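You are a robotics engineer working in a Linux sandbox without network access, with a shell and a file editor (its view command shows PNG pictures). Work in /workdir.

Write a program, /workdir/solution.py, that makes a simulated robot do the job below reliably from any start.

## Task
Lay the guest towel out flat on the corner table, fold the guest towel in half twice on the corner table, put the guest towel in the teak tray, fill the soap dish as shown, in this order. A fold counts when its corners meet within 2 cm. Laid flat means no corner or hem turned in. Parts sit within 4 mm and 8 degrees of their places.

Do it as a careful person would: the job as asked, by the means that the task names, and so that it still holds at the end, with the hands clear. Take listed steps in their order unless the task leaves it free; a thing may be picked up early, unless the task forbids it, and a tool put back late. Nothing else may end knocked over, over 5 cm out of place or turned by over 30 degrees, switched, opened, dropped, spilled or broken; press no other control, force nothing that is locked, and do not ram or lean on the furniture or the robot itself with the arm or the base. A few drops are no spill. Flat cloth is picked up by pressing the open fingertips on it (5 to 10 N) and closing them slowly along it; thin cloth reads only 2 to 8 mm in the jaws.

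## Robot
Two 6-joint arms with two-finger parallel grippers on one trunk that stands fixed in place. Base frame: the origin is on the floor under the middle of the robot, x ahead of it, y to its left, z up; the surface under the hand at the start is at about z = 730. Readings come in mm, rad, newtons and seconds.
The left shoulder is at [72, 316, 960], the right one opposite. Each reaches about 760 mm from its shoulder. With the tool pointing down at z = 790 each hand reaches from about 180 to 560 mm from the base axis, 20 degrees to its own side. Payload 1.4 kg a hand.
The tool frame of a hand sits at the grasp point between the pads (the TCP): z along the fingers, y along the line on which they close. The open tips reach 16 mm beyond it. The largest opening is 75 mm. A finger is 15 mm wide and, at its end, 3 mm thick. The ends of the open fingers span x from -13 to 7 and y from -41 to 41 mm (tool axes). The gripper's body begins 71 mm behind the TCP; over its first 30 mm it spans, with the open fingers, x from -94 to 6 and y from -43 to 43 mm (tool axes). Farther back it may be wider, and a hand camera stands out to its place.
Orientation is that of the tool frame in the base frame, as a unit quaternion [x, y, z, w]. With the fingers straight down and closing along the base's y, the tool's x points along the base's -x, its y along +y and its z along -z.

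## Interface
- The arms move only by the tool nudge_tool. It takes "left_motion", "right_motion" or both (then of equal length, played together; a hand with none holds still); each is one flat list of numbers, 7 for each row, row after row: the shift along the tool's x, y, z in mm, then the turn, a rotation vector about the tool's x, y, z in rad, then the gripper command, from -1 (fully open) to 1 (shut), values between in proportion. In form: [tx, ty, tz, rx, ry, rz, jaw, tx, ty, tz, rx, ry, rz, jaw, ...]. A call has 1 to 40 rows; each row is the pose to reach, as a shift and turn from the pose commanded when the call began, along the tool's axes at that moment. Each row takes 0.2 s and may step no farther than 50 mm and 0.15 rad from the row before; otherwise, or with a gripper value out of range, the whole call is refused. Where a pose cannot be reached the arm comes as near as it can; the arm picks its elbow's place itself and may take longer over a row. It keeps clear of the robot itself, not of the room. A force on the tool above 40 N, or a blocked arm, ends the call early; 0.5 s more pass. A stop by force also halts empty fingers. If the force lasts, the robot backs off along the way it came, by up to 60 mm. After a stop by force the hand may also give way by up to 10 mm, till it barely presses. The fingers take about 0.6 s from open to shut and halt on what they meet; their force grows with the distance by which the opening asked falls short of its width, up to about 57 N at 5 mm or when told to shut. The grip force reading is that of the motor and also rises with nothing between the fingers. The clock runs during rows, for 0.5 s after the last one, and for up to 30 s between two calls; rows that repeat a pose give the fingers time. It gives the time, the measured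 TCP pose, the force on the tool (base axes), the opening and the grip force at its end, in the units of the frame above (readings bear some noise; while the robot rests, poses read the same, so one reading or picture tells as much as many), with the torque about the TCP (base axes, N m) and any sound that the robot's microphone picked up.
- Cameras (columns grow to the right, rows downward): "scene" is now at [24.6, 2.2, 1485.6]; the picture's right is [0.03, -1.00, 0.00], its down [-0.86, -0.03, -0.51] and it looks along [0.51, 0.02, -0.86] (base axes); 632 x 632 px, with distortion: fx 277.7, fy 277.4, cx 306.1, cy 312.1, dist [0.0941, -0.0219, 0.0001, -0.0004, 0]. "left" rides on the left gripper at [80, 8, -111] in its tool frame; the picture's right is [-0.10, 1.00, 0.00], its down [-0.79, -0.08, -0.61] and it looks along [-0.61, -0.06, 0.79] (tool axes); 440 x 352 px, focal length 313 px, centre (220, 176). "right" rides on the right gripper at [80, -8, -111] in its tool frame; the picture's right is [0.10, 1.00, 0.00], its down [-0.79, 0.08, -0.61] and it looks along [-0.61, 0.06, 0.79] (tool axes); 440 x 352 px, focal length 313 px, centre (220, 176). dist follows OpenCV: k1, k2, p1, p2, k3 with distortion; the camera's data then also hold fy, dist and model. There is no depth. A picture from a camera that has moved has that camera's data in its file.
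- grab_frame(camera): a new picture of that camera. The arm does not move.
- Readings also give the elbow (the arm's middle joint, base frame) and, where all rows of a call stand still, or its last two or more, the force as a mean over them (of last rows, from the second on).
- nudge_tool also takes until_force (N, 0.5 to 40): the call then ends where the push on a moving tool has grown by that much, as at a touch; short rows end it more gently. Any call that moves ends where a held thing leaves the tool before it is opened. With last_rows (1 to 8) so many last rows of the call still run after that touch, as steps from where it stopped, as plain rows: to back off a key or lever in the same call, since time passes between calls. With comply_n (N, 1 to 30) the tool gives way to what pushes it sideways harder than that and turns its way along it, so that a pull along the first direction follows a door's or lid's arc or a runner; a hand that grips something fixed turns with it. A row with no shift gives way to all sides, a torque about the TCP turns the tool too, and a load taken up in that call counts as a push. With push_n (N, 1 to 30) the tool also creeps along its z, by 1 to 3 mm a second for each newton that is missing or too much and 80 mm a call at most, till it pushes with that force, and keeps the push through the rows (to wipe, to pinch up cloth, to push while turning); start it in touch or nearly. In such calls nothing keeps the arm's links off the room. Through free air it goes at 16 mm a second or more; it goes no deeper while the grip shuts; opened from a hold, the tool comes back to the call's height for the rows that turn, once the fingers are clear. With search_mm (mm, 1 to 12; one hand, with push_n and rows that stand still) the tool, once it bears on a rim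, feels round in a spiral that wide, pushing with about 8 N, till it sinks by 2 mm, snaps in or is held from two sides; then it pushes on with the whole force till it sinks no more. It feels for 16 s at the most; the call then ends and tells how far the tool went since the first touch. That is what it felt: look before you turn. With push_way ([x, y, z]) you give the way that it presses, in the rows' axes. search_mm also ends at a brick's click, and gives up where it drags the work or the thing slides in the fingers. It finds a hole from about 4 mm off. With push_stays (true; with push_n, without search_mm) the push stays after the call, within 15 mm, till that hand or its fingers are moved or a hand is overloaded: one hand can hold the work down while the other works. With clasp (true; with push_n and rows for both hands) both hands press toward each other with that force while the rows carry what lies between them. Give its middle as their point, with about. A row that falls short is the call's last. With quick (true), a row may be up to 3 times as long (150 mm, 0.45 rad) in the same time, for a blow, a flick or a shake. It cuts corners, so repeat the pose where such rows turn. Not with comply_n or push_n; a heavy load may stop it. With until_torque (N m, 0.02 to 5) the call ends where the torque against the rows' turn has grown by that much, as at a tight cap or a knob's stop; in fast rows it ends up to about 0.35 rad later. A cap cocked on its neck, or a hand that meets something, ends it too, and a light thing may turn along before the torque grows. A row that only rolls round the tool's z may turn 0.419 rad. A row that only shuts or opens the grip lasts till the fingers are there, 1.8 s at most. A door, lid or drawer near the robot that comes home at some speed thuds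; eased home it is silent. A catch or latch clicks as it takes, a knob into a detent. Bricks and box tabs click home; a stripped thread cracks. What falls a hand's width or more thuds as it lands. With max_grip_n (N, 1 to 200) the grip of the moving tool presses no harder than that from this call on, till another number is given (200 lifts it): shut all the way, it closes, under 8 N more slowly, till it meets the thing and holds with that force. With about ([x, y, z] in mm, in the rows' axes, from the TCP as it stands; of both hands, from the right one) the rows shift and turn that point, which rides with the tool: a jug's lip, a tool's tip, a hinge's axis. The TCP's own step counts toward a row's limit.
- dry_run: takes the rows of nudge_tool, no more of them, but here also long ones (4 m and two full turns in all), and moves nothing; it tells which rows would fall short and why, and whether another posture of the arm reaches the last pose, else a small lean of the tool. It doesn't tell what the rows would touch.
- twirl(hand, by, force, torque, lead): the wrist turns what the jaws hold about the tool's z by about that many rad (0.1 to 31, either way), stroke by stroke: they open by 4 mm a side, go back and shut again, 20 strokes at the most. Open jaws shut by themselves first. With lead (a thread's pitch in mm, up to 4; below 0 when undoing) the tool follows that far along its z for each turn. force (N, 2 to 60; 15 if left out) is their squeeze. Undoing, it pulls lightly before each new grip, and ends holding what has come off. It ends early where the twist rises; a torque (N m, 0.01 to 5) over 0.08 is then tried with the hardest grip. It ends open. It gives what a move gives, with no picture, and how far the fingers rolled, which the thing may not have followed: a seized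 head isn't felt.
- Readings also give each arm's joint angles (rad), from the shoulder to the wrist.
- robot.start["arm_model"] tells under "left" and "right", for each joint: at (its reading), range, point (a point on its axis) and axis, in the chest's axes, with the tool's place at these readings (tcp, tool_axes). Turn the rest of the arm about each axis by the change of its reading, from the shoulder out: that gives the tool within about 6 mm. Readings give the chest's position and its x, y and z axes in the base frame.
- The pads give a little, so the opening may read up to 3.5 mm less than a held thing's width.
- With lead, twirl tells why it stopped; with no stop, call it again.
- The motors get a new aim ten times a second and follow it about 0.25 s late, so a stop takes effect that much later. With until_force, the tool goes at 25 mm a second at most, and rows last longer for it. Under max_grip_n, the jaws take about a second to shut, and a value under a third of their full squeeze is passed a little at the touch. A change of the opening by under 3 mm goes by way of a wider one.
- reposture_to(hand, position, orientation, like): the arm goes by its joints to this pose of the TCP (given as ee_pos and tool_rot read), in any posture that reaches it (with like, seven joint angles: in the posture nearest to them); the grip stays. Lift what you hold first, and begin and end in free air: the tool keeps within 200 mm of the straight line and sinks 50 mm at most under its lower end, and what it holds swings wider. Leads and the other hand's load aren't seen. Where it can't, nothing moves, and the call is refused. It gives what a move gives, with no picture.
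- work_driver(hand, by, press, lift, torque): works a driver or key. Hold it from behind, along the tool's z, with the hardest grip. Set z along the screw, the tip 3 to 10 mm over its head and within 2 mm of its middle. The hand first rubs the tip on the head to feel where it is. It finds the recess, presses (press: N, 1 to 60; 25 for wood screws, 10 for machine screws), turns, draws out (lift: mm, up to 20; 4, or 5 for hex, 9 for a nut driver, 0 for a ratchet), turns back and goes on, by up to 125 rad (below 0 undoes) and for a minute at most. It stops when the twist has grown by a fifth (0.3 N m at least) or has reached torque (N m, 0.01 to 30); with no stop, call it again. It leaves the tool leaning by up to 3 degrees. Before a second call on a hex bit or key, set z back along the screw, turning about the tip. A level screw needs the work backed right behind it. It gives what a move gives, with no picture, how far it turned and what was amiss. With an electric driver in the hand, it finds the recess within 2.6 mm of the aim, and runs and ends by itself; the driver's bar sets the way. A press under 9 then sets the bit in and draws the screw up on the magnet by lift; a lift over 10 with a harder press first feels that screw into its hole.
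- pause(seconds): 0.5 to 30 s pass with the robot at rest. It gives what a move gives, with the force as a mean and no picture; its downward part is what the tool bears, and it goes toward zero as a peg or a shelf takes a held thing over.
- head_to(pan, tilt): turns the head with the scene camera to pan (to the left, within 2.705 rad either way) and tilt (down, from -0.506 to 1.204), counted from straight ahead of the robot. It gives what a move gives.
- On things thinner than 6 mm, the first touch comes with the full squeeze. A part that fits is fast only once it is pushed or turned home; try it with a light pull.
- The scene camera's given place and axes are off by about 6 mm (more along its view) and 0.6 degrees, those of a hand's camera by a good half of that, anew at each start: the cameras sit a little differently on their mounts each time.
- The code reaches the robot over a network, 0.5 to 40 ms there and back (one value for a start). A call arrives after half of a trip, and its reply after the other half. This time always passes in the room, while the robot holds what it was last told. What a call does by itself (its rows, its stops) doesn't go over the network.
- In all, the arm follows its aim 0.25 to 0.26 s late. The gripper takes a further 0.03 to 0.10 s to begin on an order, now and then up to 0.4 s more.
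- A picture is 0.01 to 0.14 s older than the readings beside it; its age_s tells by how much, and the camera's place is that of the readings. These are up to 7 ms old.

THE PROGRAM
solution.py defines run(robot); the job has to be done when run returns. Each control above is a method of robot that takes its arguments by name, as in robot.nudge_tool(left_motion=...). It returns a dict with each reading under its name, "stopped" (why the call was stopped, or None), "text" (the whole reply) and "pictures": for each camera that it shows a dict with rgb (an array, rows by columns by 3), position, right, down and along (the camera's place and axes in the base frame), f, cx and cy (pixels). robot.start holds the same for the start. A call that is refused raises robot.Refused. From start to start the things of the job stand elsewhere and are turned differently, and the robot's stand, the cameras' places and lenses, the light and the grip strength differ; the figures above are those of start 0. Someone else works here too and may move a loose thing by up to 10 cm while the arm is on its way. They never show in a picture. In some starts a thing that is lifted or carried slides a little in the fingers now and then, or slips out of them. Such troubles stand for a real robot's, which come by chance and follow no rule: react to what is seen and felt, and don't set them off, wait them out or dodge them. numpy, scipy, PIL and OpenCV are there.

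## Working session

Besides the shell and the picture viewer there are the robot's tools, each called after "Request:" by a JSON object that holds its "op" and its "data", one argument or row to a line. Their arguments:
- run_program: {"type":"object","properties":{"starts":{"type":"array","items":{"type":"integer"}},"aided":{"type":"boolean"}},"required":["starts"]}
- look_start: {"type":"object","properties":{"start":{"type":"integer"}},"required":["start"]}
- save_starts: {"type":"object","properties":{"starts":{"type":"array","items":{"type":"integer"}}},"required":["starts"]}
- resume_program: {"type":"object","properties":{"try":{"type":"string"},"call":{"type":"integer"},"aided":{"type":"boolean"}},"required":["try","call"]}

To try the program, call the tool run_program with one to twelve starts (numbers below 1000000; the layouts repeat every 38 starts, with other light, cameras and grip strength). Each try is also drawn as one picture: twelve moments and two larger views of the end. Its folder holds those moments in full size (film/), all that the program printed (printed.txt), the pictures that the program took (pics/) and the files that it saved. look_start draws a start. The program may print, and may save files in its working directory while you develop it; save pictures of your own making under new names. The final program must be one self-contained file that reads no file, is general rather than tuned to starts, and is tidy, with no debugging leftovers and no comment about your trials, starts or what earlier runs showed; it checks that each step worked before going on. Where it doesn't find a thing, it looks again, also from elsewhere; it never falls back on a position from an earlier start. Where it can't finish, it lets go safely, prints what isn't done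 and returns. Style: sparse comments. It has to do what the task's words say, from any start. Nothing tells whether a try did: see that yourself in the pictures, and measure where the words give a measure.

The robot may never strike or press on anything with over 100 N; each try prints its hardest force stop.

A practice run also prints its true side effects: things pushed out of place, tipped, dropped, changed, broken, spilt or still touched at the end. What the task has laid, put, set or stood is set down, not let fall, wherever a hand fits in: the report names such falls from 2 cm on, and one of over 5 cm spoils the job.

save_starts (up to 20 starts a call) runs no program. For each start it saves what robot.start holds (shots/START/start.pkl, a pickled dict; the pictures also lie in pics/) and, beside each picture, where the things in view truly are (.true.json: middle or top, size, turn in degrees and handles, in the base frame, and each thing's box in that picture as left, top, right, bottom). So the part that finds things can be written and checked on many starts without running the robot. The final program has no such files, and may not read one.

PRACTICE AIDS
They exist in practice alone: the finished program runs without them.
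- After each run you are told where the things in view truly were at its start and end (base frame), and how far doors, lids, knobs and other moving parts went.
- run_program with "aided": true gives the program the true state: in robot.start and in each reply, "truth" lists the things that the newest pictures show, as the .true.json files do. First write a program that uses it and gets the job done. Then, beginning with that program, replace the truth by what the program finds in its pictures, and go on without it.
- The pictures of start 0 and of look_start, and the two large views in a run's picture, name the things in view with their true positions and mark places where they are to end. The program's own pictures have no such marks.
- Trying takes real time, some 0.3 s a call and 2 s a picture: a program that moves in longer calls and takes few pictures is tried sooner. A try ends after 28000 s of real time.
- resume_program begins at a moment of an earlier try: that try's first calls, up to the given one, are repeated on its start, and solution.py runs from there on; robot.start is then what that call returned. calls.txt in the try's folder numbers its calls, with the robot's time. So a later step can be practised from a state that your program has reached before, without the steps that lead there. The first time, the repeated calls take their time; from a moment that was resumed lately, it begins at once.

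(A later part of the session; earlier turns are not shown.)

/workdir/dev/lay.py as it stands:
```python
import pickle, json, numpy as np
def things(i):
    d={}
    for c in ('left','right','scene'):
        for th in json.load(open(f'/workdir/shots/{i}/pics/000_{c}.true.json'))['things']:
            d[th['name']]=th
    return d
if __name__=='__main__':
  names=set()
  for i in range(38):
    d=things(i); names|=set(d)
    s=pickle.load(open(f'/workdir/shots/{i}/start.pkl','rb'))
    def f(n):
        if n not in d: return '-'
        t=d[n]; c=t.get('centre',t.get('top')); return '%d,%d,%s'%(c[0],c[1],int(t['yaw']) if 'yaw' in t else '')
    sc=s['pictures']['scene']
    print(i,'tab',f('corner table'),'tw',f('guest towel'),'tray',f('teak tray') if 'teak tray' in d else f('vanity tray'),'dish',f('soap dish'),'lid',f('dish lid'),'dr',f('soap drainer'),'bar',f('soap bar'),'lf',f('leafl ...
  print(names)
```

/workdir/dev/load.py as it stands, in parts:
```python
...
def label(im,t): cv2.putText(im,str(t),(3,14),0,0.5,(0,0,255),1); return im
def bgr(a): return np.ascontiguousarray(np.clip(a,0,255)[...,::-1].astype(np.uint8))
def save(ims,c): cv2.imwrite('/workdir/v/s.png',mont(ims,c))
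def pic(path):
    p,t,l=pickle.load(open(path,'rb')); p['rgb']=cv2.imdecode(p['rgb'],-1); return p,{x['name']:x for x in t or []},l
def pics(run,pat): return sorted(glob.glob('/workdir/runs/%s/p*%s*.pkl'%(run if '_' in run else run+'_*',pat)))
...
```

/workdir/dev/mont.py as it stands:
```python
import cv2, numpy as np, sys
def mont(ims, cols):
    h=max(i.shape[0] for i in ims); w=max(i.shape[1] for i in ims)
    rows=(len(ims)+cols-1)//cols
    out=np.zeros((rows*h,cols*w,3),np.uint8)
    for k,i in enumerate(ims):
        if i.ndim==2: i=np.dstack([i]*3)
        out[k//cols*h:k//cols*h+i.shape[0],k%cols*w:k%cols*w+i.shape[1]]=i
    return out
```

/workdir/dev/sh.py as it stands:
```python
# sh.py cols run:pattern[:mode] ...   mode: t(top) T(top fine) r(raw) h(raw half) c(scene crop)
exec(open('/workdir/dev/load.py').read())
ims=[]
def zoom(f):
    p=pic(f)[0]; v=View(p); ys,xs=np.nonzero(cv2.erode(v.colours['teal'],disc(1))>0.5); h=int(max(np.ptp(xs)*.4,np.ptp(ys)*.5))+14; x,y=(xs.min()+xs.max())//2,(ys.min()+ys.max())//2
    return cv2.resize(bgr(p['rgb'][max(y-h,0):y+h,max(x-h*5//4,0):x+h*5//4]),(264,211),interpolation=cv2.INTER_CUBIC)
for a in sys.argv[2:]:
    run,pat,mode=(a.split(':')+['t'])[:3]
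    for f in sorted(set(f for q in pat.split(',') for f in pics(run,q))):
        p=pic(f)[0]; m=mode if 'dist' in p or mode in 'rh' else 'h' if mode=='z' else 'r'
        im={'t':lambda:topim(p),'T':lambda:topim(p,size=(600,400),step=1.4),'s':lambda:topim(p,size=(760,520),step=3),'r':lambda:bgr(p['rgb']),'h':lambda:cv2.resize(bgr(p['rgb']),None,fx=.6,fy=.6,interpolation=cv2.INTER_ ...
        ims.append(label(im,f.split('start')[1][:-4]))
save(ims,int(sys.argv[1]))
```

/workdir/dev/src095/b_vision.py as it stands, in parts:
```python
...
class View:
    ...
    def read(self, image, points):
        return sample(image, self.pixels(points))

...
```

Request:
{"op": "run_program", "data": {
  "starts": [116,118,123,124,126,129]
}}

```text
start 116: the program ran to its end; ended at 534 s after 285 calls; force stops 0; side effects: none; picture: runs/096_start116/film.png
truly, at the start (base frame, mm): guest towel middle [342.0, -125.0, 753.0], its own corners [[376.0, -24.0, 733.0], [297.0, -169.0, 733.0], [317.0, -290.0, 733.0], [432.0, -25.0, 733.0]], 24% lying open; corner table top [495.0, -170.0, 730.0], turned -90.0 degrees; vanity tray top [424.0, -401.0, 736.0], turned -89.0 degrees; soap drainer middle [317.0, 299.0, 741.0], turned 66.0 degrees; soap bar middle [333.0, 147.0, 740.0], turned -42.0 degrees; dish lid middle [533.0, 249.0, 756.0], turned 95.0 degrees; soap dish middle [432.0, 220.0, 738.0], turned -90.0 degrees; teak tray middle [424.0, -401.0, 744.0], turned -89.0 degrees
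truly, at the end (base frame, mm): guest towel middle [415.0, -383.0, 749.0], its own corners [[310.0, -304.0, 751.0], [298.0, -304.0, 741.0], [316.0, -301.0, 739.0], [323.0, -293.0, 765.0]], 26% lying open; corner table top [495.0, -170.0, 730.0], turned -90.0 degrees; vanity tray top [423.0, -396.0, 736.0], turned -90.0 degrees; dish lid middle [440.0, 218.0, 773.0], turned -91.0 degrees
! tray did not slide to its 
! drainer is not where it wa
drainer 
bar 
lid 
calls 285 sim 533.8 real 1573

start 118: the program ran to its end; ended at 714 s after 354 calls; force stops 0; side effects: none; picture: runs/096_start118/film.png
truly, at the start (base frame, mm): guest towel middle [429.0, -200.0, 753.0], its own corners [[499.0, -123.0, 733.0], [369.0, -224.0, 733.0], [341.0, -346.0, 733.0], [549.0, -148.0, 733.0]], 24% lying open; corner table top [545.0, -220.0, 730.0], turned -90.0 degrees; vanity tray top [538.0, -448.0, 736.0], turned -89.0 degrees; soap drainer middle [280.0, -1.0, 741.0], turned -80.0 degrees; soap bar middle [418.0, 25.0, 740.0], turned -87.0 degrees; dish lid middle [572.0, 206.0, 756.0], turned -84.0 degrees; soap dish middle [482.0, 170.0, 738.0], turned -90.0 degrees; teak tray middle [538.0, -448.0, 744.0], turned -89.0 degrees
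truly, at the end (base frame, mm): guest towel middle [361.0, -202.0, 737.0], its own corners [[304.0, 40.0, 739.0], [315.0, -439.0, 738.0], [302.0, -445.0, 733.0], [302.0, 49.0, 733.0]], 49% lying open; corner table top [545.0, -220.0, 730.0], turned -90.0 degrees; vanity tray top [532.0, -642.0, 736.0], turned -91.0 degrees; soap drainer middle [317.0, 109.0, 741.0], turned 1.0 degrees; soap bar middle [353.0, 194.0, 740.0], turned 1.0 degrees; dish lid middle [572.0, 206.0, 756.0], turned -84.0 degrees
! tray did not slide to its 
! towel does not lie flat
empty
empty
! towel is out of shape
Stopped, as the towel is out of shape. Not done: lay the towel flat, fold it once, fold it again, put it in the tray, put the tray back, fill the soap dish.
calls 354 sim 714.0 real 2565

start 123: the program ran to its end; ended at 676 s after 399 calls; force stops 0; side effects: none; picture: runs/096_start123/film.png
truly, at the start (base frame, mm): guest towel middle [451.0, 95.0, 754.0], its own corners [[446.0, 203.0, 733.0], [427.0, 37.0, 733.0], [494.0, -72.0, 733.0], [496.0, 221.0, 733.0]], 23% lying open; vanity tray top [574.0, -323.0, 736.0], turned -90.0 degrees; soap drainer middle [368.0, 417.0, 741.0], turned -3.0 degrees; soap bar middle [323.0, 280.0, 740.0], turned 47.0 degrees; dish lid middle [570.0, 356.0, 756.0], turned -96.0 degrees; soap dish middle [482.0, 370.0, 738.0], turned -90.0 degrees
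truly, at the end (base frame, mm): guest towel middle [589.0, -352.0, 748.0], its own corners [[477.0, -418.0, 739.0], [474.0, -419.0, 759.0], [465.0, -411.0, 750.0], [466.0, -415.0, 745.0]], 25% lying open; corner table top [545.0, -20.0, 730.0], turned -90.0 degrees; vanity tray top [573.0, -327.0, 736.0], turned -90.0 degrees; dish lid middle [488.0, 372.0, 773.0], turned 89.0 degrees
! towel is not in the finger
drainer 
bar 
lid 
calls 399 sim 675.9 real 2407

start 124: the program ran to its end; ended at 533 s after 243 calls; force stops 0; side effects: none; picture: runs/096_start124/film.png
truly, at the start (base frame, mm): guest towel middle [429.0, 26.0, 752.0], its own corners [[458.0, 129.0, 733.0], [386.0, -21.0, 733.0], [411.0, -149.0, 733.0], [513.0, 133.0, 733.0]], 24% lying open; corner table top [495.0, -70.0, 730.0], turned -90.0 degrees; vanity tray top [441.0, -382.0, 736.0], turned -101.0 degrees; soap drainer middle [322.0, 196.0, 741.0], turned 147.0 degrees; soap bar middle [271.0, 344.0, 740.0], turned 172.0 degrees; dish lid middle [524.0, 268.0, 756.0], turned -99.0 degrees; soap dish middle [432.0, 320.0, 738.0], turned -90.0 degrees; teak tray middle [441.0, -382.0, 744.0], turned -101.0 degrees
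truly, at the end (base frame, mm): guest towel middle [350.0, 90.0, 763.0], its own corners [[356.0, 141.0, 737.0], [460.0, 162.0, 738.0], [306.0, 54.0, 783.0], [248.0, 88.0, 751.0]], 15% lying open; corner table top [495.0, -70.0, 730.0], turned -90.0 degrees; vanity tray top [438.0, -513.0, 736.0], turned -90.0 degrees; soap drainer middle [285.0, 232.0, 741.0], turned 179.0 degrees; soap bar middle [271.0, 344.0, 740.0], turned 172.0 degrees; dish lid middle [524.0, 268.0, 756.0], turned -99.0 degrees
! towel does not lie in the 
! towel is held by its middl
! towel is held by its middl
! towel is held by its middl
Stopped, as the towel is held by its middle. Not done: lay the towel flat, fold it once, fold it again, put it in the tray, put the tray back, fill the soap dish.
calls 243 sim 533.2 real 2335

start 126: the program ran to its end; ended at 558 s after 244 calls; force stops 0; side effects: none; picture: runs/096_start126/film.png
truly, at the start (base frame, mm): guest towel middle [380.0, -90.0, 753.0], its own corners [[438.0, -1.0, 733.0], [327.0, -125.0, 733.0], [308.0, -249.0, 733.0], [484.0, -9.0, 733.0]], 23% lying open; corner table top [495.0, -170.0, 730.0], turned -90.0 degrees; vanity tray top [411.0, -462.0, 736.0], turned -97.0 degrees; soap drainer middle [274.0, 104.0, 741.0], turned -107.0 degrees; soap bar middle [363.0, 331.0, 740.0], turned 3.0 degrees; dish lid middle [530.0, 250.0, 756.0], turned -90.0 degrees; soap dish middle [432.0, 220.0, 738.0], turned -90.0 degrees; teak tray middle [411.0, -462.0, 744.0], turned -97.0 degrees
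truly, at the end (base frame, mm): guest towel middle [332.0, 7.0, 742.0], its own corners [[369.0, -67.0, 733.0], [336.0, 99.0, 767.0], [298.0, 117.0, 736.0], [336.0, -228.0, 733.0]], 42% lying open; corner table top [495.0, -170.0, 730.0], turned -90.0 degrees; vanity tray top [413.0, -603.0, 736.0], turned -89.0 degrees; soap drainer middle [293.0, 176.0, 741.0], turned -35.0 degrees; soap bar middle [363.0, 331.0, 740.0], turned 3.0 degrees; dish lid middle [530.0, 250.0, 756.0], turned -90.0 degrees
! towel does not lie flat
! towel is held by its middl
! towel is held by its middl
swap
swap
swap
! towel does not come open
Stopped, as the towel does not come open. Not done: lay the towel flat, fold it once, fold it again, put it in the tray, put the tray back, fill the soap dish.
calls 244 sim 557.8 real 2396

start 129: the program ran to its end; ended at 606 s after 236 calls; force stops 0; side effects: guest towel is still touched; picture: runs/096_start129/film.png
truly, at the start (base frame, mm): guest towel middle [481.0, -40.0, 753.0], its own corners [[535.0, 52.0, 733.0], [429.0, -76.0, 733.0], [417.0, -204.0, 733.0], [583.0, 45.0, 733.0]], 24% lying open; vanity tray top [473.0, -321.0, 736.0], turned -78.0 degrees; soap drainer middle [310.0, 277.0, 741.0], turned -69.0 degrees; soap bar middle [464.0, 425.0, 740.0], turned 11.0 degrees; dish lid middle [576.0, 357.0, 756.0], turned -92.0 degrees; teak tray middle [473.0, -321.0, 744.0], turned -78.0 degrees; soap dish middle [482.0, 320.0, 738.0], turned -90.0 degrees
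truly, at the end (base frame, mm): guest towel middle [396.0, -352.0, 948.0], its own corners [[440.0, -344.0, 733.0], [336.0, -314.0, 970.0], [393.0, -374.0, 1235.0], [452.0, -389.0, 759.0]], 10% lying open; corner table top [545.0, -70.0, 730.0], turned -90.0 degrees; vanity tray top [493.0, -534.0, 736.0], turned -91.0 degrees; soap drainer middle [310.0, 277.0, 741.0], turned -69.0 degrees; soap bar middle [464.0, 425.0, 740.0], turned 11.0 degrees; dish lid middle [576.0, 357.0, 756.0], turned -92.0 degrees
swap
! corner is out of reach
! towel is held by its middl
! towel's corner is not wher
! towel is held by its middl
swap
! corner is out of reach
! tray did not slide to its 
! tray is not where it was
! tray did not slide to its 
! tray did not slide to its 
! tray did not slide to its 
Stopped, as the tray did not slide to its place. Not done: lay the towel flat, fold it once, fold it again, put it in the tray, put the tray back, fill the soap dish.
calls 236 sim 605.7 real 3093
```

```bash
cd /workdir; for s in 118 124 126 129; do echo == $s; grep -a -E '^# (outline|TROUBLE|pinch|flaws|tray off|tray seen|smooth|EMPTY|hem|sheen|drag|slant|spots)|_s$|!!' runs/096_start$s/log.txt | sed -e 's/^[0-9]* pic //' -e 's/  */ /g' | cut -c1-110 | tr '\n' ';' | sed 's/;# /; /g'; echo; done
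```

```text
== 118
p001_s;p002_s;p009_s; outline [ 438.3 -217. ] -21.2 [170. 296.7] dent 49.75;p010_s;p011_s; outline [ 438.4 -216.9] -21.17 [170. 296.7] dent 49.17; tray seen [ 0.6 -5.4 -1.6] [0.3 0.7] 0.83;p013_s; tray off [ 7.7 -28.9 0. ]; TROUBLE the tray did not slide to its place;p014_s; tray seen [ 0.5 -15.9 2.4] [0.5 0.2] 0.87;p016_s; tray off [ 8.6 -13.9 0. ];p020_s;85 t145 l n18 [404.5 78. 806. ] [-58 1 -1] F [ 0 1 -1] g 6.3 !! stopped in row 9 (left hand): the held thing l;p024_s;p025_s; pinch right [ 340.7 -345. ] seen [-3. -7.] fit 0.41 [-129.9 93.5 -127.1 2.8 3.7];p027_s; pinch left [377.4 -59.3] seen [-12. -23.] fit 0.52 [110.6 84.7 -73.3 1.3 -4.4];p029_s;p030_s; pinch right [ 336.7 -344. ] seen [-3.2 -0.8] fit 0.80 [-163.7 91.7 17. 0. 0. ]; slant right -0.93;p032_s; outline [ 446.1 -213.5] 3.34 [298.5 459.5] dent 44.59; flaws [3.6 1.8 3.6 1.3 3.5 1.9 1.6 0.6]; smooth 1 {'left': array([21.7, 39.7]), 'right': array([ 0.9, -50. ])} {'left': array([-12, -15]), 'right': a;p035_s; outline [ 463.3 -210.1] -0.61 [300.8 481.7] dent 48.74; flaws [1.6 1.6 1.5 1.1 2. 2. 2. 0.6]; smooth -1 {'left': array([-41. , 49.7]), 'right': array([-17.1, -28.9])} {'left': array([-9, -9]), 'right': ;p038_s; outline [ 450.9 -209.7] 0.43 [294. 490.] dent 36.62; flaws [1.1 0.9 0.8 0.8 1.5 1.5 0.5 0.5]; smooth -1 {'left': array([-18.5, 25.4]), 'right': array([-10.8, -24.9])} {'left': array([-9, -9]), 'right': ;p041_s; outline [ 447.4 -207.4] -0.51 [292.6 493.6] dent 39.98; flaws [1. 0.9 0.6 0.6 1.7 1.7 0.6 0.6]; smooth -1 {'left': array([-16.1, 26.6]), 'right': array([ -5.5, -25.8])} {'left': array([-9, -6]), 'right': ;p044_s; outline [ 445.6 -207.1] -0.92 [294.6 494.8] dent 41.03; flaws [1.2 1.2 0.7 0.7 1.7 1.7 0.6 0.6]; TROUBLE the towel does not lie flat;p045_s; outline [ 445.7 -207.1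] -0.94 [294.7 494.9] dent 41.14; flaws [1.1 1. 0.7 0.7 1.7 1.7 0.5 0.5];p046_s;p047_s; outline [ 445.6 -207.1] -0.94 [294.6 494.8] dent 41.09;p051_s;p052_s; pinch left [303.5 40. ] seen [-4.2 -9.8] fit 0.74 [130.9 89.7 -49.1 0. -0. ];242 t443 l n29 [ 382.8 -324.4 1290.7] [ -62 56 -111] F [-3 7 -3] g 3.5 !! None ['left hand out of reach, appro;p054_s; pinch right [ 445. -257.9] seen [0. 0.8] fit 0.66 [-54.4 98.2 -54.4 0. -0. ]; EMPTY; pinch right [ 445. -257.9] seen [-10. -4.] fit 0.69 [-53.7 97.6 -9.4 0. -0. ];p057_s;p058_s; pinch right [ 297.6 -339.7] seen [-2.8 -0.8] fit 0.76 [-169.6 92.9 10.4 0. 0. ];286 t552 r n2 [ 327.7 -330.3 763.4] [11 2 0] F [1 1 1] g 0.0 !! stopped in row 2 (right hand): the held thing ; EMPTY; pinch right [ 297.6 -339.7] seen [-11.8 7.5] fit 0.55 [-170.3 95.2 -124.6 -0. -0. ]; slant right -0.83;p061_s; outline [ 425. -194.6] 2.51 [299.6 482.2] dent 53.03; flaws [4.2 1.9 4.2 0.9 2.6 2.2 0.7 0.7]; smooth 1 {'left': array([18.9, 50.1]), 'right': array([ 4. , -48.2])} {'left': array([ 0, -9]), 'right': arr;p064_s; outline [ 435.2 -195.8] 2.13 [297. 483.] dent 57.57; flaws [4.1 1.4 3.9 0.7 4.1 2.4 0.5 0.5]; smooth -1 {'left': array([-60.7, 26.8]), 'right': array([-21.9, -28.4])} {'left': array([-6, -6]), 'right': ;p067_s; outline [ 431.2 -190.2] -0.36 [293.3 495.3] dent 8.49; flaws [0.5 0.5 0.7 0.7 0.6 0.6 0.6 0.6];p068_s; outline [ 431.2 -190.2] -0.36 [293.3 495.2] dent 8.47; spots {'left': array([-25., 23.]), 'right': array([-25. , -19.7])} {'left': array([ -6. , -11.5, 1.6]), 'rig;p071_s; sheen 0.02 [-6.7 9.5]; hem [-6.7 9.5] 1.15 {'left': array([288.4, 48.2]), 'right': array([ 296. , -443.2])};p072_s; outline [ 363.8 -207.9] -0.82 [154.2 503.7] dent 33.16; TROUBLE the towel is out of shape;
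== 124
p001_s;p002_s;p009_s; outline [449.2 16.6] -1.75 [164.8 315.3] dent 56.03;p010_s;p011_s; outline [449.3 16.6] -1.79 [164.5 315.3] dent 55.99; tray seen [-5.9 3.2 -0.1] [-0.4 0.2] 0.85;p013_s; tray off [1.5 0. 0. ];p017_s;p018_s; pinch right [ 418.1 -147.1] seen [-7.5 -5.5] fit 0.52 [-102.3 91.7 -86.9 0. -0. ];p020_s; pinch left [342.3 -70.9] seen [-21.2 -22.2] fit 0.46 [100.2 64.4 -85.9 0.2 -2.3];p022_s;p023_s; pinch left [491.8 42.9] seen [ -7.5 -10.8] fit 0.88 [11.6 94.4 10.9 0. 0. ]; slant left -0.85;p025_s; outline [ 397.8 -106.2] 0.66 [308.4 502.1] dent 22.72; flaws [0.9 0.7 0.9 0.7 0.9 0.9 0.7 0.7];p026_s; outline [ 397.8 -106.2] 0.66 [308.4 502.1] dent 22.76; spots {'left': array([-25. , 20.4]), 'right': array([-25. , -21.8])} {'left': array([ -4. , -11.5, 0.9]), 'r;p029_s; sheen 0.02 [1.5 2. ]; hem [1.5 2. ] -0.57 {'left': array([249. , 142.5]), 'right': array([ 249.2, -362.5])};p030_s; outline [ 323.3 -107.2] -0.26 [154.9 509.2] dent 11.21; drag 1 215.54 0.7;p032_s;p034_s; outline [ 314.3 -152.7] -2.95 [158.8 244.1] dent 11.66;p035_s; tray seen [-53.1 6.3 22.1] [-0.8 -2.2] 0.33;p038_s; outline [ 378.1 -551.4] 15.07 [234.9 170.4] dent 46.21; TROUBLE the towel does not lie in the tray;p039_s; outline [ 378.1 -551.4] 15.07 [234.9 170.3] dent 46.46;p040_s;p041_s; outline [ 378. -551.2] 15.08 [235. 170.7] dent 46.64;p042_s; pinch right [ 276.2 -527.2] seen [11. 20.5] fit 0.37 [173.7 124.1 -10.2 -0.3 -1.4];p044_s;p045_s; TROUBLE the towel is held by its middle;p046_s; outline [ 380.8 -308.8] 2.43 [174.1 199.3] dent 52.53;p047_s;p048_s; outline [ 380.8 -308.8] 2.44 [174.1 199.2] dent 52.46;p049_s; pinch right [ 466.7 -206.5] seen [-8.5 6.8] fit 0.70 [40.9 87.3 41.6 0. 0. ];p051_s;p052_s; TROUBLE the towel is held by its middle;p053_s; outline [ 404.9 -347.3] 19.31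 [129.4 258.9] dent 49.26;p054_s;p055_s; outline [ 404.9 -347.3] 19.32 [129.4 258.8] dent 49.16;p056_s; pinch left [ 291.9 -244.6] seen [-11.2 -23.8] fit 0.40 [154.3 53. -34.9 30.1 -21. ];p058_s; TROUBLE the towel is held by its middle;239 t525 l n3 [361.3 108.3 798.9] [-99 3 1] F [-1 0 1] g 25.4 r n3 [ 381.2 -377. 1209.1] [-14 79 -18] F [ 0 0 ;
== 126
p001_s;p002_s;p009_s; outline [ 389.7 -106.1] -18.19 [154.1 305.1] dent 48.82;p010_s;p011_s; outline [ 389.7 -106.1] -18.21 [154.2 305.1] dent 48.4; tray seen [ 3.1 0.5 -1.3] [0.2 0.8] 0.79;p013_s; tray off [-2. -3. -0.];p017_s;p018_s; pinch right [ 311.1 -246.5] seen [-2. -5.5] fit 0.94 [-119.6 86.7 55.8 0. 0. ];p020_s; pinch left [ 386.6 -128.8] seen [-6. 11.8] fit 0.57 [65.2 92.3 64.4 -4. -8.3];p022_s;p023_s; pinch left [ 369.8 -214.6] seen [ 9.5 -13. ] fit 0.64 [ 0.5 95.7 -23.8 29.4 -13. ]; slant left -0.45;p025_s; outline [ 421.2 -172.1] -1.14 [308.9 251. ] dent 53.44; TROUBLE the towel does not lie flat;p026_s; outline [ 417.2 -177.5] 1.81 [304.6 254.6] dent 62.9;p027_s;p028_s; outline [ 417.2 -177.5] 1.86 [304.5 254.8] dent 62.74;p029_s; pinch left [ 270.9 -257.5] seen [-19.5 -29.5] fit 0.48 [-111.8 88.8 -108.6 -9.5 -28.2];p031_s; TROUBLE the towel is held by its middle;p032_s; outline [335.5 122.9] -4.18 [202.2 187.9] dent 62.19;p033_s;p034_s; outline [335.3 122.3] -3.35 [201.4 187.7] dent 62.61;p035_s; pinch right [271. 206.1] seen [ -6.2 -15.5] fit 0.66 [130.1 107.1 -49.2 -1.5 1.7];p037_s;p038_s; TROUBLE the towel is held by its middle;p039_s; outline [ 342.6 -382.4] -7.92 [224.5 189.8] dent 40.49;p040_s;p041_s; outline [ 342.4 -382.4] -7.57 [224.4 189.5] dent 40.36;p042_s; pinch right [ 431.3 -298.4] seen [-3.5 8. ] fit 0.65 [ 46.4 107. 44.3 0. 0. ];p044_s; pinch left [ 272.7 -154.6] seen [-7. 4.2] fit 0.70 [ 134.8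 92. -180.2 -0. 0. ];p046_s; pinch right [ 342.8 -184.8] seen [-2.8 -4.8] fit 0.73 [-125.4 94.3 50.7 0. 0. ];p048_s; pinch left [ 264.5 -140.9] seen [-4. -4.] fit 0.61 [132.3 87.8 -46.6 6.3 -6.7]; TROUBLE the towel does not come open;
== 129
p001_s;p002_s;p009_s; outline [485.3 -60.9] -15.9 [157.4 308.1] dent 50.78;p010_s;p011_s; outline [485.7 -60.4] -15.91 [158. 308.] dent 50.22; tray seen [ 4.4 -5. -1.9] [0.3 0.2] 0.81;p013_s; tray off [-0. 8. 0.];p014_s; pinch right [ 413.1 -204.9] seen [-1.2 2.5] fit 0.86 [-119.6 84.8 60.4 0. 0. ];p016_s; pinch left [311.7 -73.8] seen [ -6.2 -26.2] fit 0.73 [116.2 88.1 -63.8 0. -0. ];p018_s;p019_s; TROUBLE the corner is out of reach;p020_s; outline [ 587.2 -547.8] 43.76 [201.1 586.3] dent 130.99;p021_s;p022_s; outline [ 587.8 -548.2] 43.49 [200.3 584.1] dent 130.91;p023_s; pinch right [ 445.7 -312.1] seen [29.5 -9. ] fit 0.40 [113.7 89.8 113.7 0.9 -2.1];p025_s;p026_s; TROUBLE the towel is held by its middle;p027_s; outline [ 597.7 -517.8] -42.39 [610.7 130.4] dent 75.17;p028_s;p029_s; outline [ 602.7 -511. ] -41.43 [622.1 143. ] dent 87.29;p030_s; pinch right [ 473.6 -327.5] seen [17. 31.] fit 0.15 [79.8 81.2 91.2 -0. 0. ];p032_s; TROUBLE the towel's corner is not where it was;p034_s; outline [ 586.2 -529.8] 45.2 [174.1 606.1] dent 107.17;p035_s;p036_s; outline [ 594.5 -523.7] 44.38 [178.6 609.7] dent 106.12;p037_s; pinch right [ 333.8 -348.7] seen [-15. -32.2] fit 0.28 [172.7 93.7 -22.7 0. -0. ];p039_s;p040_s; TROUBLE the towel is held by its middle;p041_s; outline [ 590.8 -521.4] 40.64 [172.4 598.3] dent 106.39;p042_s;p043_s; outline [ 596.8 -518.6] 42.56 [169. 607.1] dent 101.34;p044_s; pinch right [ 333.2 -346.8] seen [-15. 30.] fit 0.32 [172.8 100.8 -7.2 0. -0. ];p046_s;p047_s; pinch left [ 451.6 -116.2] seen [ 4. -2.] fit 0.72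 [50.3 74. 60.6 -3.3 -8.7];p049_s;p050_s; TROUBLE the corner is out of reach;p051_s; outline [ 622.5 -540.1] -38.65 [616.7 108. ] dent 77.33;p052_s;p053_s; outline [ 619.1 -538. ] -38.88 [623.7 109.3] dent 78.74; tray seen [58. 58.7 25.9] [2. 0.6] 0.33;p055_s; tray off [ 1.5 29. -1.6]; TROUBLE the tray did not slide to its place;p056_s; tray seen [ 60.2 -35. 27.5] [-0. -2.3] 0.23; TROUBLE the tray is not where it was;p058_s; tray seen [ 65.1 -34.7 21.9] [-0.7 -0.8] 0.36;p060_s; tray off [-22. 8.4 1.5]; TROUBLE the tray did not slide to its place;p061_s; tray seen [ 56.3 -31.9 22.3] [-2.2 0.2] 0.36;229 t594 r n24 [ 419.7 -606.8 762.3] [108 -38 -39] F [1 1 1] g 6.2 !! None ['right hand out of reach, approach;p063_s; tray off [-11. 29. -1.6]; TROUBLE the tray did not slide to its place;p064_s; TROUBLE the tray did not slide to its place;
```

```bash
cd /workdir/dev; cat load.py | head -40; python3 sh.py 6 096_start129:_s:s 096_start126:_s:s; ls v/s.png ../v/s.png
```

```text
import glob, pickle, time, sys
for _f in sorted(glob.glob('/workdir/src/[a-z]_*.py')): exec(compile(open(_f).read(),_f,'exec'))
from mont import mont
from lay import things as true_things
np.set_printoptions(precision=1,suppress=True,linewidth=170)
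NAMES={'tray':'teak tray','dish':'soap dish','lid':'dish lid','drainer':'soap drainer','bar':'soap bar'}
def poly(im,uv,c=(0,0,255),closed=True): cv2.polylines(im,[np.round(np.asarray(uv)*16).astype(np.int32)],closed,c,1,cv2.LINE_AA,4)
def label(im,t): cv2.putText(im,str(t),(3,14),0,0.5,(0,0,255),1); return im
def bgr(a): return np.ascontiguousarray(np.clip(a,0,255)[...,::-1].astype(np.uint8))
def save(ims,c): cv2.imwrite('/workdir/v/s.png',mont(ims,c))
def pic(path):
    p,t,l=pickle.load(open(path,'rb')); p['rgb']=cv2.imdecode(p['rgb'],-1); return p,{x['name']:x for x in t or []},l
def pics(run,pat): return sorted(glob.glob('/workdir/runs/%s/p*%s*.pkl'%(run if '_' in run else run+'_*',pat)))
def topim(p,c=None,size=(760,520),step=2,z=733):
    v=View(p)
    if c is None:
        g=Grid(Rect((480,-100),0,(700,1400)),5); m=v.chart(v.colours['teal'],g,z)>.5; c=g.points[m].mean(0) if m.any() else (450,0)
    g=Grid(Rect(c,-np.pi/2,size),step); return bgr(v.chart(np.float32(p['rgb']),g,z))[::-1].copy()
def handview(p,l,s='left',mount=np.zeros(3),tilt=(0,0)):
    r=pose_of(s,l[s+'_ee_pos'],Rotation.from_quat(l[s+'_tool_rot']).as_matrix()); o=way(bearing(s,r))
    return HandView(p,r+np.r_[0,0,0,0,o*tilt[0]+across(o)*tilt[1]],r,l[s+'_finger_gap'],np.array(mount))
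def f1(a): return '['+' '.join('%.1f'%x for x in a)+']'
def drawpart(im,v,name,place):
    P,_,W=edge_points(name,place,v.eye,12)
    for u in v.pixels(P[W>0.1]): cv2.circle(im,tuple(np.round(u*16).astype(int)),5,(0,0,255),-1,cv2.LINE_AA,4)
    return im
def retilt(v,t):
    h=v.hand+np.r_[0,0,0,0,t]; R=frame(h)@frame(v.hand).T; v.eye=h[:3]+R@(v.eye-h[:3]); v.axes=R@v.axes; v.hand=h
../v/s.pngls: cannot access 'v/s.png': No such file or directory
```

```bash
cd /workdir/dev; cat > t61.py <<'E'
exec(open('/workdir/dev/load.py').read())
ims=[]
for a in sys.argv[2:]:
    run,pat=a.split(':')
    for q in pat.split(','):
        f=pics(run,q)[0]; p=pic(f)[0]
        if 'dist' in p: im=cv2.resize(bgr(p['rgb'][170:410,210:550]),(340,240))
        else: im=cv2.resize(bgr(p['rgb']),(340,240),interpolation=cv2.INTER_AREA)
        ims.append(label(im,f.split('start')[1][:-4]))
save(ims,int(sys.argv[1]))
E
python3 t61.py 5 096_start129:014,016,017,018,019,020,022,025,026,027 096_start126:018,020,021,022,023,024,025,029,031,032,037,038,044,046,048; cp ../v/s.png ../v/s1.png;  python3 t61.py 5 096_start124:013,034,035,036,037,038,042,044,045,051 096_start118:032,044,067,071,072; cp ../v/s.png ../v/s2.png; grep -a -E 'stretch|pinch|pic p0.._s' ../runs/096_start129/log.txt | head -40 | cut -c1-60 | tr '\n' ';'; echo;echo; grep -a -E 'stretch|pinch|pic p0.._s' ../runs/096_start126/log.txt | cut -c1-40 | tr '\n' ';'
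```

```text
4 pic p001_s;6 pic p002_s;20 pic p009_s;21 pic p010_s;22 pic p011_s;32 pic p013_s;33 pic p014_s;# pinch right [ 413.1 -204.9] seen [-1.2  2.5] fit 0.86 [-11;43 pic p016_s;# pinch left [311.7 -73.8] seen [ -6.2 -26.2] fit 0.73 [116.;# stretch 294.6 293.93;# stretch 319.6 316.44;# stretch 344.6 342.14;# stretch 369.6 367.43;# stretch 394.6 386.64;# stretch 419.6 412.9;# stretch 444.6 433.91;# stretch 469.6 456.84;65 pic p018_s;68 pic p019_s;74 pic p020_s;75 pic p021_s;76 pic p022_s;77 pic p023_s;# pinch right [ 445.7 -312.1] seen [29.5 -9. ] fit 0.40 [113;88 pic p025_s;91 pic p026_s;97 pic p027_s;98 pic p028_s;99 pic p029_s;100 pic p030_s;# pinch right [ 473.6 -327.5] seen [17. 31.] fit 0.15 [79.8 ;111 pic p032_s;120 pic p034_s;121 pic p035_s;122 pic p036_s;123 pic p037_s;# pinch right [ 333.8 -348.7] seen [-15.  -32.2] fit 0.28 [1;134 pic p039_s;137 pic p040_s;

4 pic p001_s;6 pic p002_s;20 pic p009_s;21 pic p010_s;22 pic p011_s;32 pic p013_s;58 pic p017_s;59 pic p018_s;# pinch right [ 311.1 -246.5] seen [-2. ;68 pic p020_s;# pinch left [ 386.6 -128.8] seen [-6.  ;# stretch 297.12 298.65;# stretch 322.12 321.45;# stretch 347.12 348.94;# stretch 372.12 371.22;# stretch 397.12 395.93;# stretch 422.12 420.91;# stretch 447.12 445.91;# stretch 472.12 467.01;# stretch 497.12 489.81;# stretch 522.12 504.1;86 pic p022_s;91 pic p023_s;# pinch left [ 369.8 -214.6] seen [  9.5;# stretch 158.1 159.25;# stretch 183.1 180.93;# stretch 208.1 206.21;# stretch 233.1 226.17;# stretch 258.1 232.96;112 pic p025_s;114 pic p026_s;115 pic p027_s;116 pic p028_s;117 pic p029_s;# pinch left [ 270.9 -257.5] seen [-19.5;127 pic p031_s;133 pic p032_s;134 pic p033_s;135 pic p034_s;136 pic p035_s;# pinch right [271.  206.1] seen [ -6.2 ;147 pic p037_s;150 pic p038_s;156 pic p039_s;157 pic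 p040_s;158 pic p041_s;159 pic p042_s;# pinch right [ 431.3 -298.4] seen [-3.5;168 pic p044_s;# pinch left [ 272.7 -154.6] seen [-7.  ;# stretch 280.66 280.31;# stretch 305.66 302.5;# stretch 330.66 329.1;# stretch 355.66 352.6;# stretch 380.66 378.51;# stretch 405.66 401.7;# stretch 430.66 425.1;# stretch 455.66 449.11;# stretch 480.66 471.21;# stretch 505.66 489.61;194 pic p046_s;# pinch right [ 342.8 -184.8] seen [-2.8;# stretch 304.4 307.62;# stretch 329.4 328.73;# stretch 354.4 352.93;# stretch 379.4 378.92;# stretch 404.4 401.11;# stretch 429.4 427.21;# stretch 454.4 450.81;# stretch 479.4 473.21;# stretch 504.4 488.7;217 pic p048_s;# pinch left [ 264.5 -140.9] seen [-4. -;# stretch 286.91 288.82;# stretch 311.91 311.22;# stretch 336.91 334.91;# stretch 361.91 360.71;# stretch 386.91 385.31;# stretch 411.91 410.22;# stretch 436.91 433.9;# stretch 461.91 457.11;# stretch 486.91 476.41;# stretch 511.91 494.8;
```

View /workdir/v/s1.png

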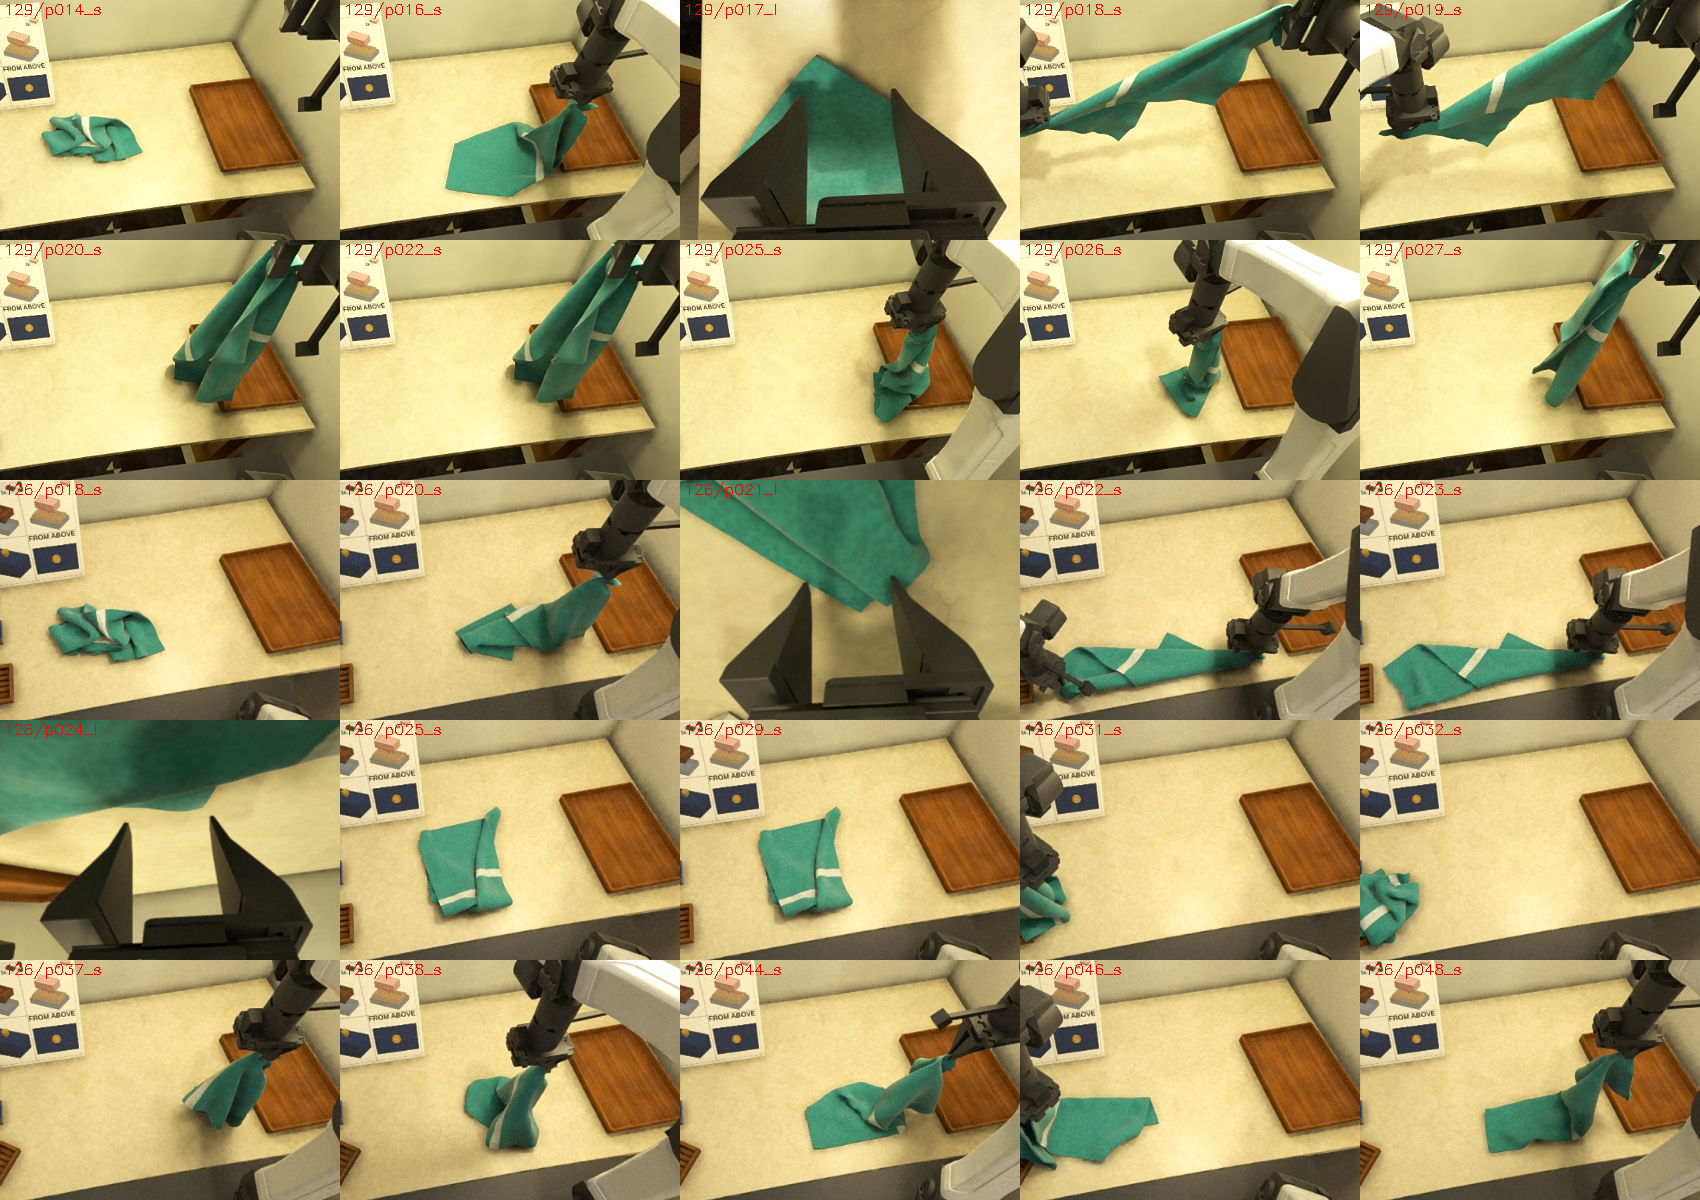

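View /workdir/v/s2.png

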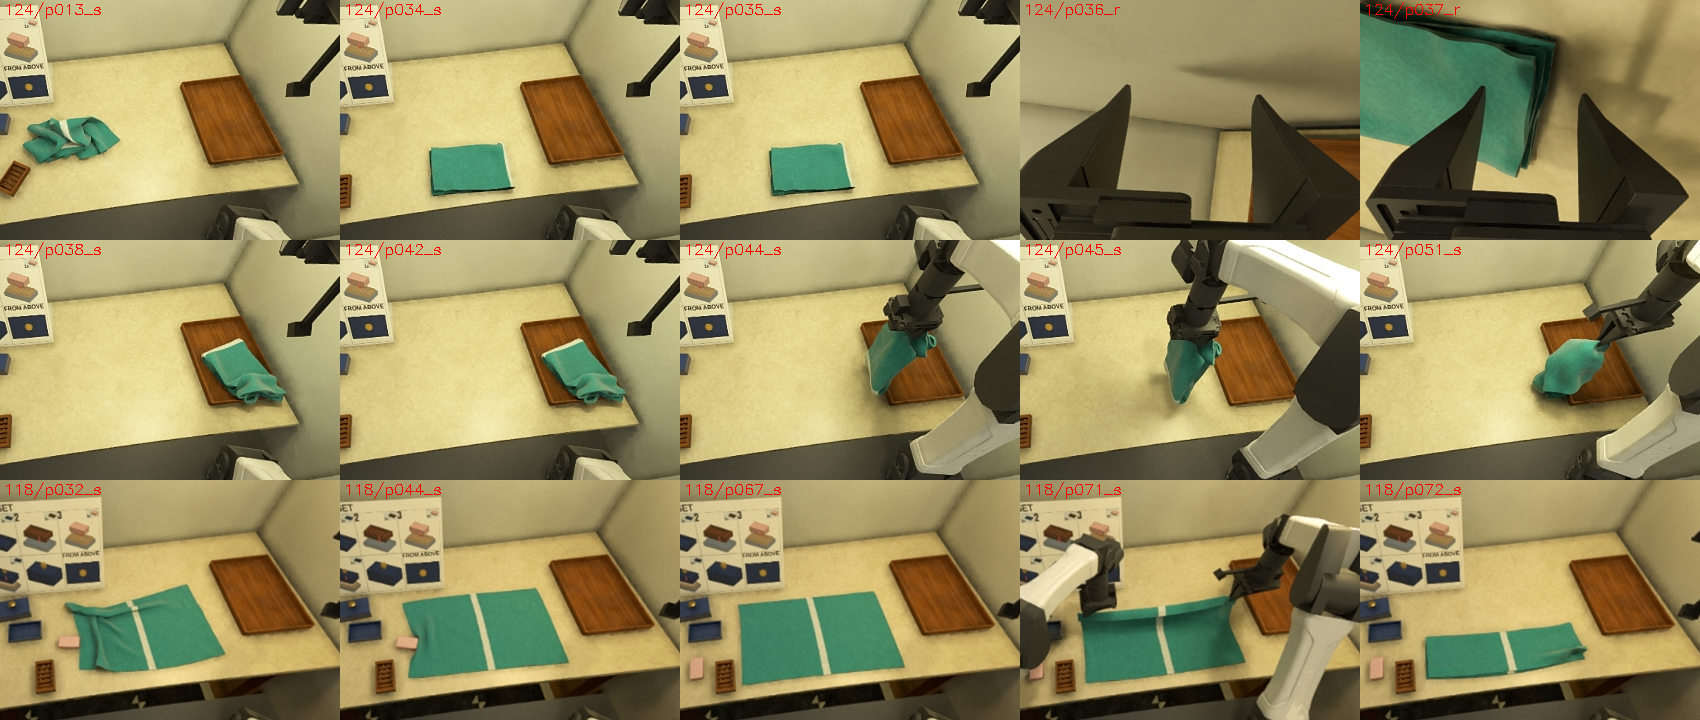

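```bash
cd /workdir/dev; python3 sh.py 4 096_start129:015,024,031,038:r 096_start118:070:r 096_start118:072:T 096_start126:045,047,049:r 096_start126:022:T 096_start116:_s:z >/dev/null; python3 sh.py 4 096_start129:015,024,031,038:r 096_start118:070:r 096_start118:072:T 096_start126:045,047,049:r 096_start126:020,022:T; sed -n '/^# pinch right \[ 413/,/p019_s/p' ../runs/096_start129/log.txt | cut -c1-170; for f in ../runs/09[3-6]*/log.txt; do awk '/^# stretch/{s=1.5*$4-0.5*$3; n=1; next} /pic /{if(n)printf "%d ", s; n=0} /^# slant/{printf "(%s) ",$4} /TROUBLE/{printf "! "} END{print FILENAME}' $f; done
```

```text
# pinch right [ 413.1 -204.9] seen [-1.2  2.5] fit 0.86 [-119.6   84.8   60.4    0.     0. ]
36 t70  r n2 [ 433.2 -162.5  766.9] [60 -1 -1] F [0 0 1] g 52.8
37 t71  r n3 [ 433.  -162.1  752.4] [60  0 -1] F [6 2 4] g 52.6
38 t72  r n2 [ 432.9 -162.9  751.2] [60  0 -1] F [3 2 8] g 52.6
39 t75  r n6 [ 428.1 -162.   751.5] [60 -1  0] F [1 0 7] g 3.3
40 t76  r n3 [ 424.8 -164.2  777.4] [61 -1 -1] F [-2  0 -1] g 3.3
41 t82  r n23 [ 374.6   25.8 1322.7] [47 57 60] F [-1 -1 -2] g 3.1
42 t88  r n27 [ 380.4 -393.5  981.1] [87  0  0] F [3 0 2] g 2.9
43 pic p016_s
44 t94  l n27 [ 331.6 -112.9  779.2] [-64   3  -4] F [ 6 -7  0] g 52.4
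45 pic p017_l
# pinch left [311.7 -73.8] seen [ -6.2 -26.2] fit 0.73 [116.2  88.1 -63.8   0.   -0. ]
46 t95  l n3 [ 325.6 -139.1  766. ] [-64   3  -7] F [ 6 -8 -1] g 52.4
47 t97  l n4 [ 323.9 -137.2  755.5] [-64   4  -8] F [ 4 -7  9] g 52.4
48 t98  l n6 [ 324.6 -138.1  756.1] [-64   3  -8] F [ 1 -2  6] g 5.1
49 t99  l n3 [ 322.2 -131.9  780.7] [-64   2  -7] F [-5 10  1] g 5.1
50 t104  l n22 [ 518.    42.9 1026.5] [-89  24 -14] F [-7  4 -6] g 4.8 r n22 [ 522.1 -251.  1026.8] [90 15  0] F [-10  -2  -5] g 2.9
# stretch 294.6 293.93
51 t105  l n2 [ 518.4   53.9 1028.3] [-90  24 -11] F [-6  3 -4] g 4.8 r n2 [ 523.1 -262.5 1027.8] [90 12  8] F [6 2 3] g 2.9
# stretch 319.6 316.44
52 t106  l n1 [ 520.    66.9 1024.4] [-90  21 -13] F [ 9 -7  5] g 4.8 r n1 [ 524.9 -275.2 1025.2] [90 12  8] F [-5  0 -3] g 2.9
# stretch 344.6 342.14
53 t107  l n1 [ 519.7   78.  1026.3] [-89  21 -11] F [ 6 -4  4] g 4.8 r n1 [ 524.5 -289.4 1026.4] [90 12  3] F [8 1 4] g 2.9
# stretch 369.6 367.43
54 t108  l n1 [ 519.    88.  1024.9] [-90  21  -8] F [ 3 -1  2] g 4.8 r n1 [ 524.2 -298.6 1026.2] [90 12  0] F [7 1 2] g 2.9
# stretch 394.6 386.64
55 t109  l n1 [ 524.1  101.3 1025.2] [-90  19 -11] F [-7  2 -5] g 4.8 r n1 [ 524.1 -311.6 1023.8] [90 12  0] F [0 0 0] g 2.9
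# stretch 419.6 412.9
56 t110  l n1 [ 531.1  109.1 1031.8] [-90  21  -9] F [-6  2 -4] g 4.8 r n1 [ 524.3 -324.7 1024.5] [90 12  0] F [4 0 2] g 2.9
# stretch 444.6 433.91
57 t110  l n1 [ 534.3  119.5 1030.5] [-90  22  -7] F [ 3 -1  0] g 4.8 r n1 [ 524.6 -337.2 1024.8] [90 12  0] F [4 1 1] g 2.9
# stretch 469.6 456.84
58 t115  l n19 [293.4 113.4 780.2] [-90   4  -3] F [1 0 0] g 4.8 r n19 [ 301.9 -325.9  781.3] [90  0  0] F [-2  0  2] g 2.9
59 t116  r n2 [ 299.7 -291.6  758.3] [90 -1  0] F [-1 -2  3] g 2.9
60 t119  r n9 [ 298.6 -292.   752.9] [90  0 -1] F [0 0 0] g 51.9
61 t120  r n2 [ 298.  -292.4  782.4] [91  0 -1] F [-1 -1 -2] g 52.4
62 t125  r n24 [ 371.8 -344.3 1136.1] [-6 69 -6] F [-1  8 -9] g 53.0
63 t131  l n28 [ 379.3 -233.5 1323.5] [-60  54 -86] F [-1  3 -3] g 4.8
64 t137  l n26 [382.4 152.2 988. ] [-91   8  -9] F [-4 -4  1] g 4.8
65 pic p018_s
66 t143  l n24 [ 378.7 -234.8 1322.6] [-60  54 -86] F [-1  3 -3] g 4.8
67 t148  l n22 [372.8  58.3 982.3] [-90   5  -4] F [ 1 -3  2] g 4.8
68 pic p019_s
504 (-0.67) 413 ! ../runs/093_start51/log.txt
524 (-0.85) 421 ! ! ! ! ! ../runs/093_start54/log.txt
475 468 471 ! 423 392 442 ! 544 (-0.79) 415 ! ! ! ! ! ../runs/093_start56/log.txt
543 (-0.87) 400 ! 505 (-0.83) 413 ! 422 474 502 (0.61) 422 ! ../runs/093_start57/log.txt
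! 534 (-0.85) 418 ! 469 525 (-0.88) 408 ! ! ! ! ../runs/093_start69/log.txt
556 (-0.82) 422 ! 435 423 317 ! 477 409 508 (0.82) 424 ! ../runs/093_start73/log.txt
513 (-0.52) 442 ! ! ../runs/094_start38/log.txt
539 (-0.88) 419 ../runs/094_start41/log.txt
520 (-0.88) 414 ! 524 (-0.55) 413 ! ../runs/094_start44/log.txt
508 (-0.86) ! 434 518 (-0.99) 436 ! ../runs/094_start46/log.txt
558 (-0.87) 442 ! ! ../runs/094_start58/log.txt
504 (-0.87) 420 ../runs/094_start70/log.txt
520 (-0.88) 426 ! ../runs/095_start103/log.txt
544 (-0.89) 422 ! ! ! ../runs/095_start110/log.txt
545 (-0.86) 425 ../runs/095_start77/log.txt
! 512 (-0.83) 452 ../runs/095_start83/log.txt
483 483 526 (-0.69) 447 ../runs/095_start87/log.txt
520 (-0.87) 435 ! ! ! ! ! ../runs/095_start98/log.txt
513 (-0.89) 406 ! ! ../runs/096_start116/log.txt
! 508 (-0.93) 381 ! 515 (-0.83) 423 ! ../runs/096_start118/log.txt
538 (-0.89) ! 442 536 (0.44) 422 ../runs/096_start123/log.txt
482 (-0.85) 409 ! ! ! ! ../runs/096_start124/log.txt
495 (-0.45) 220 ! ! ! 481 480 ! ../runs/096_start126/log.txt
450 ! ! ! ! 368 ! ! ! ! ! ! ../runs/096_start129/log.txt
```

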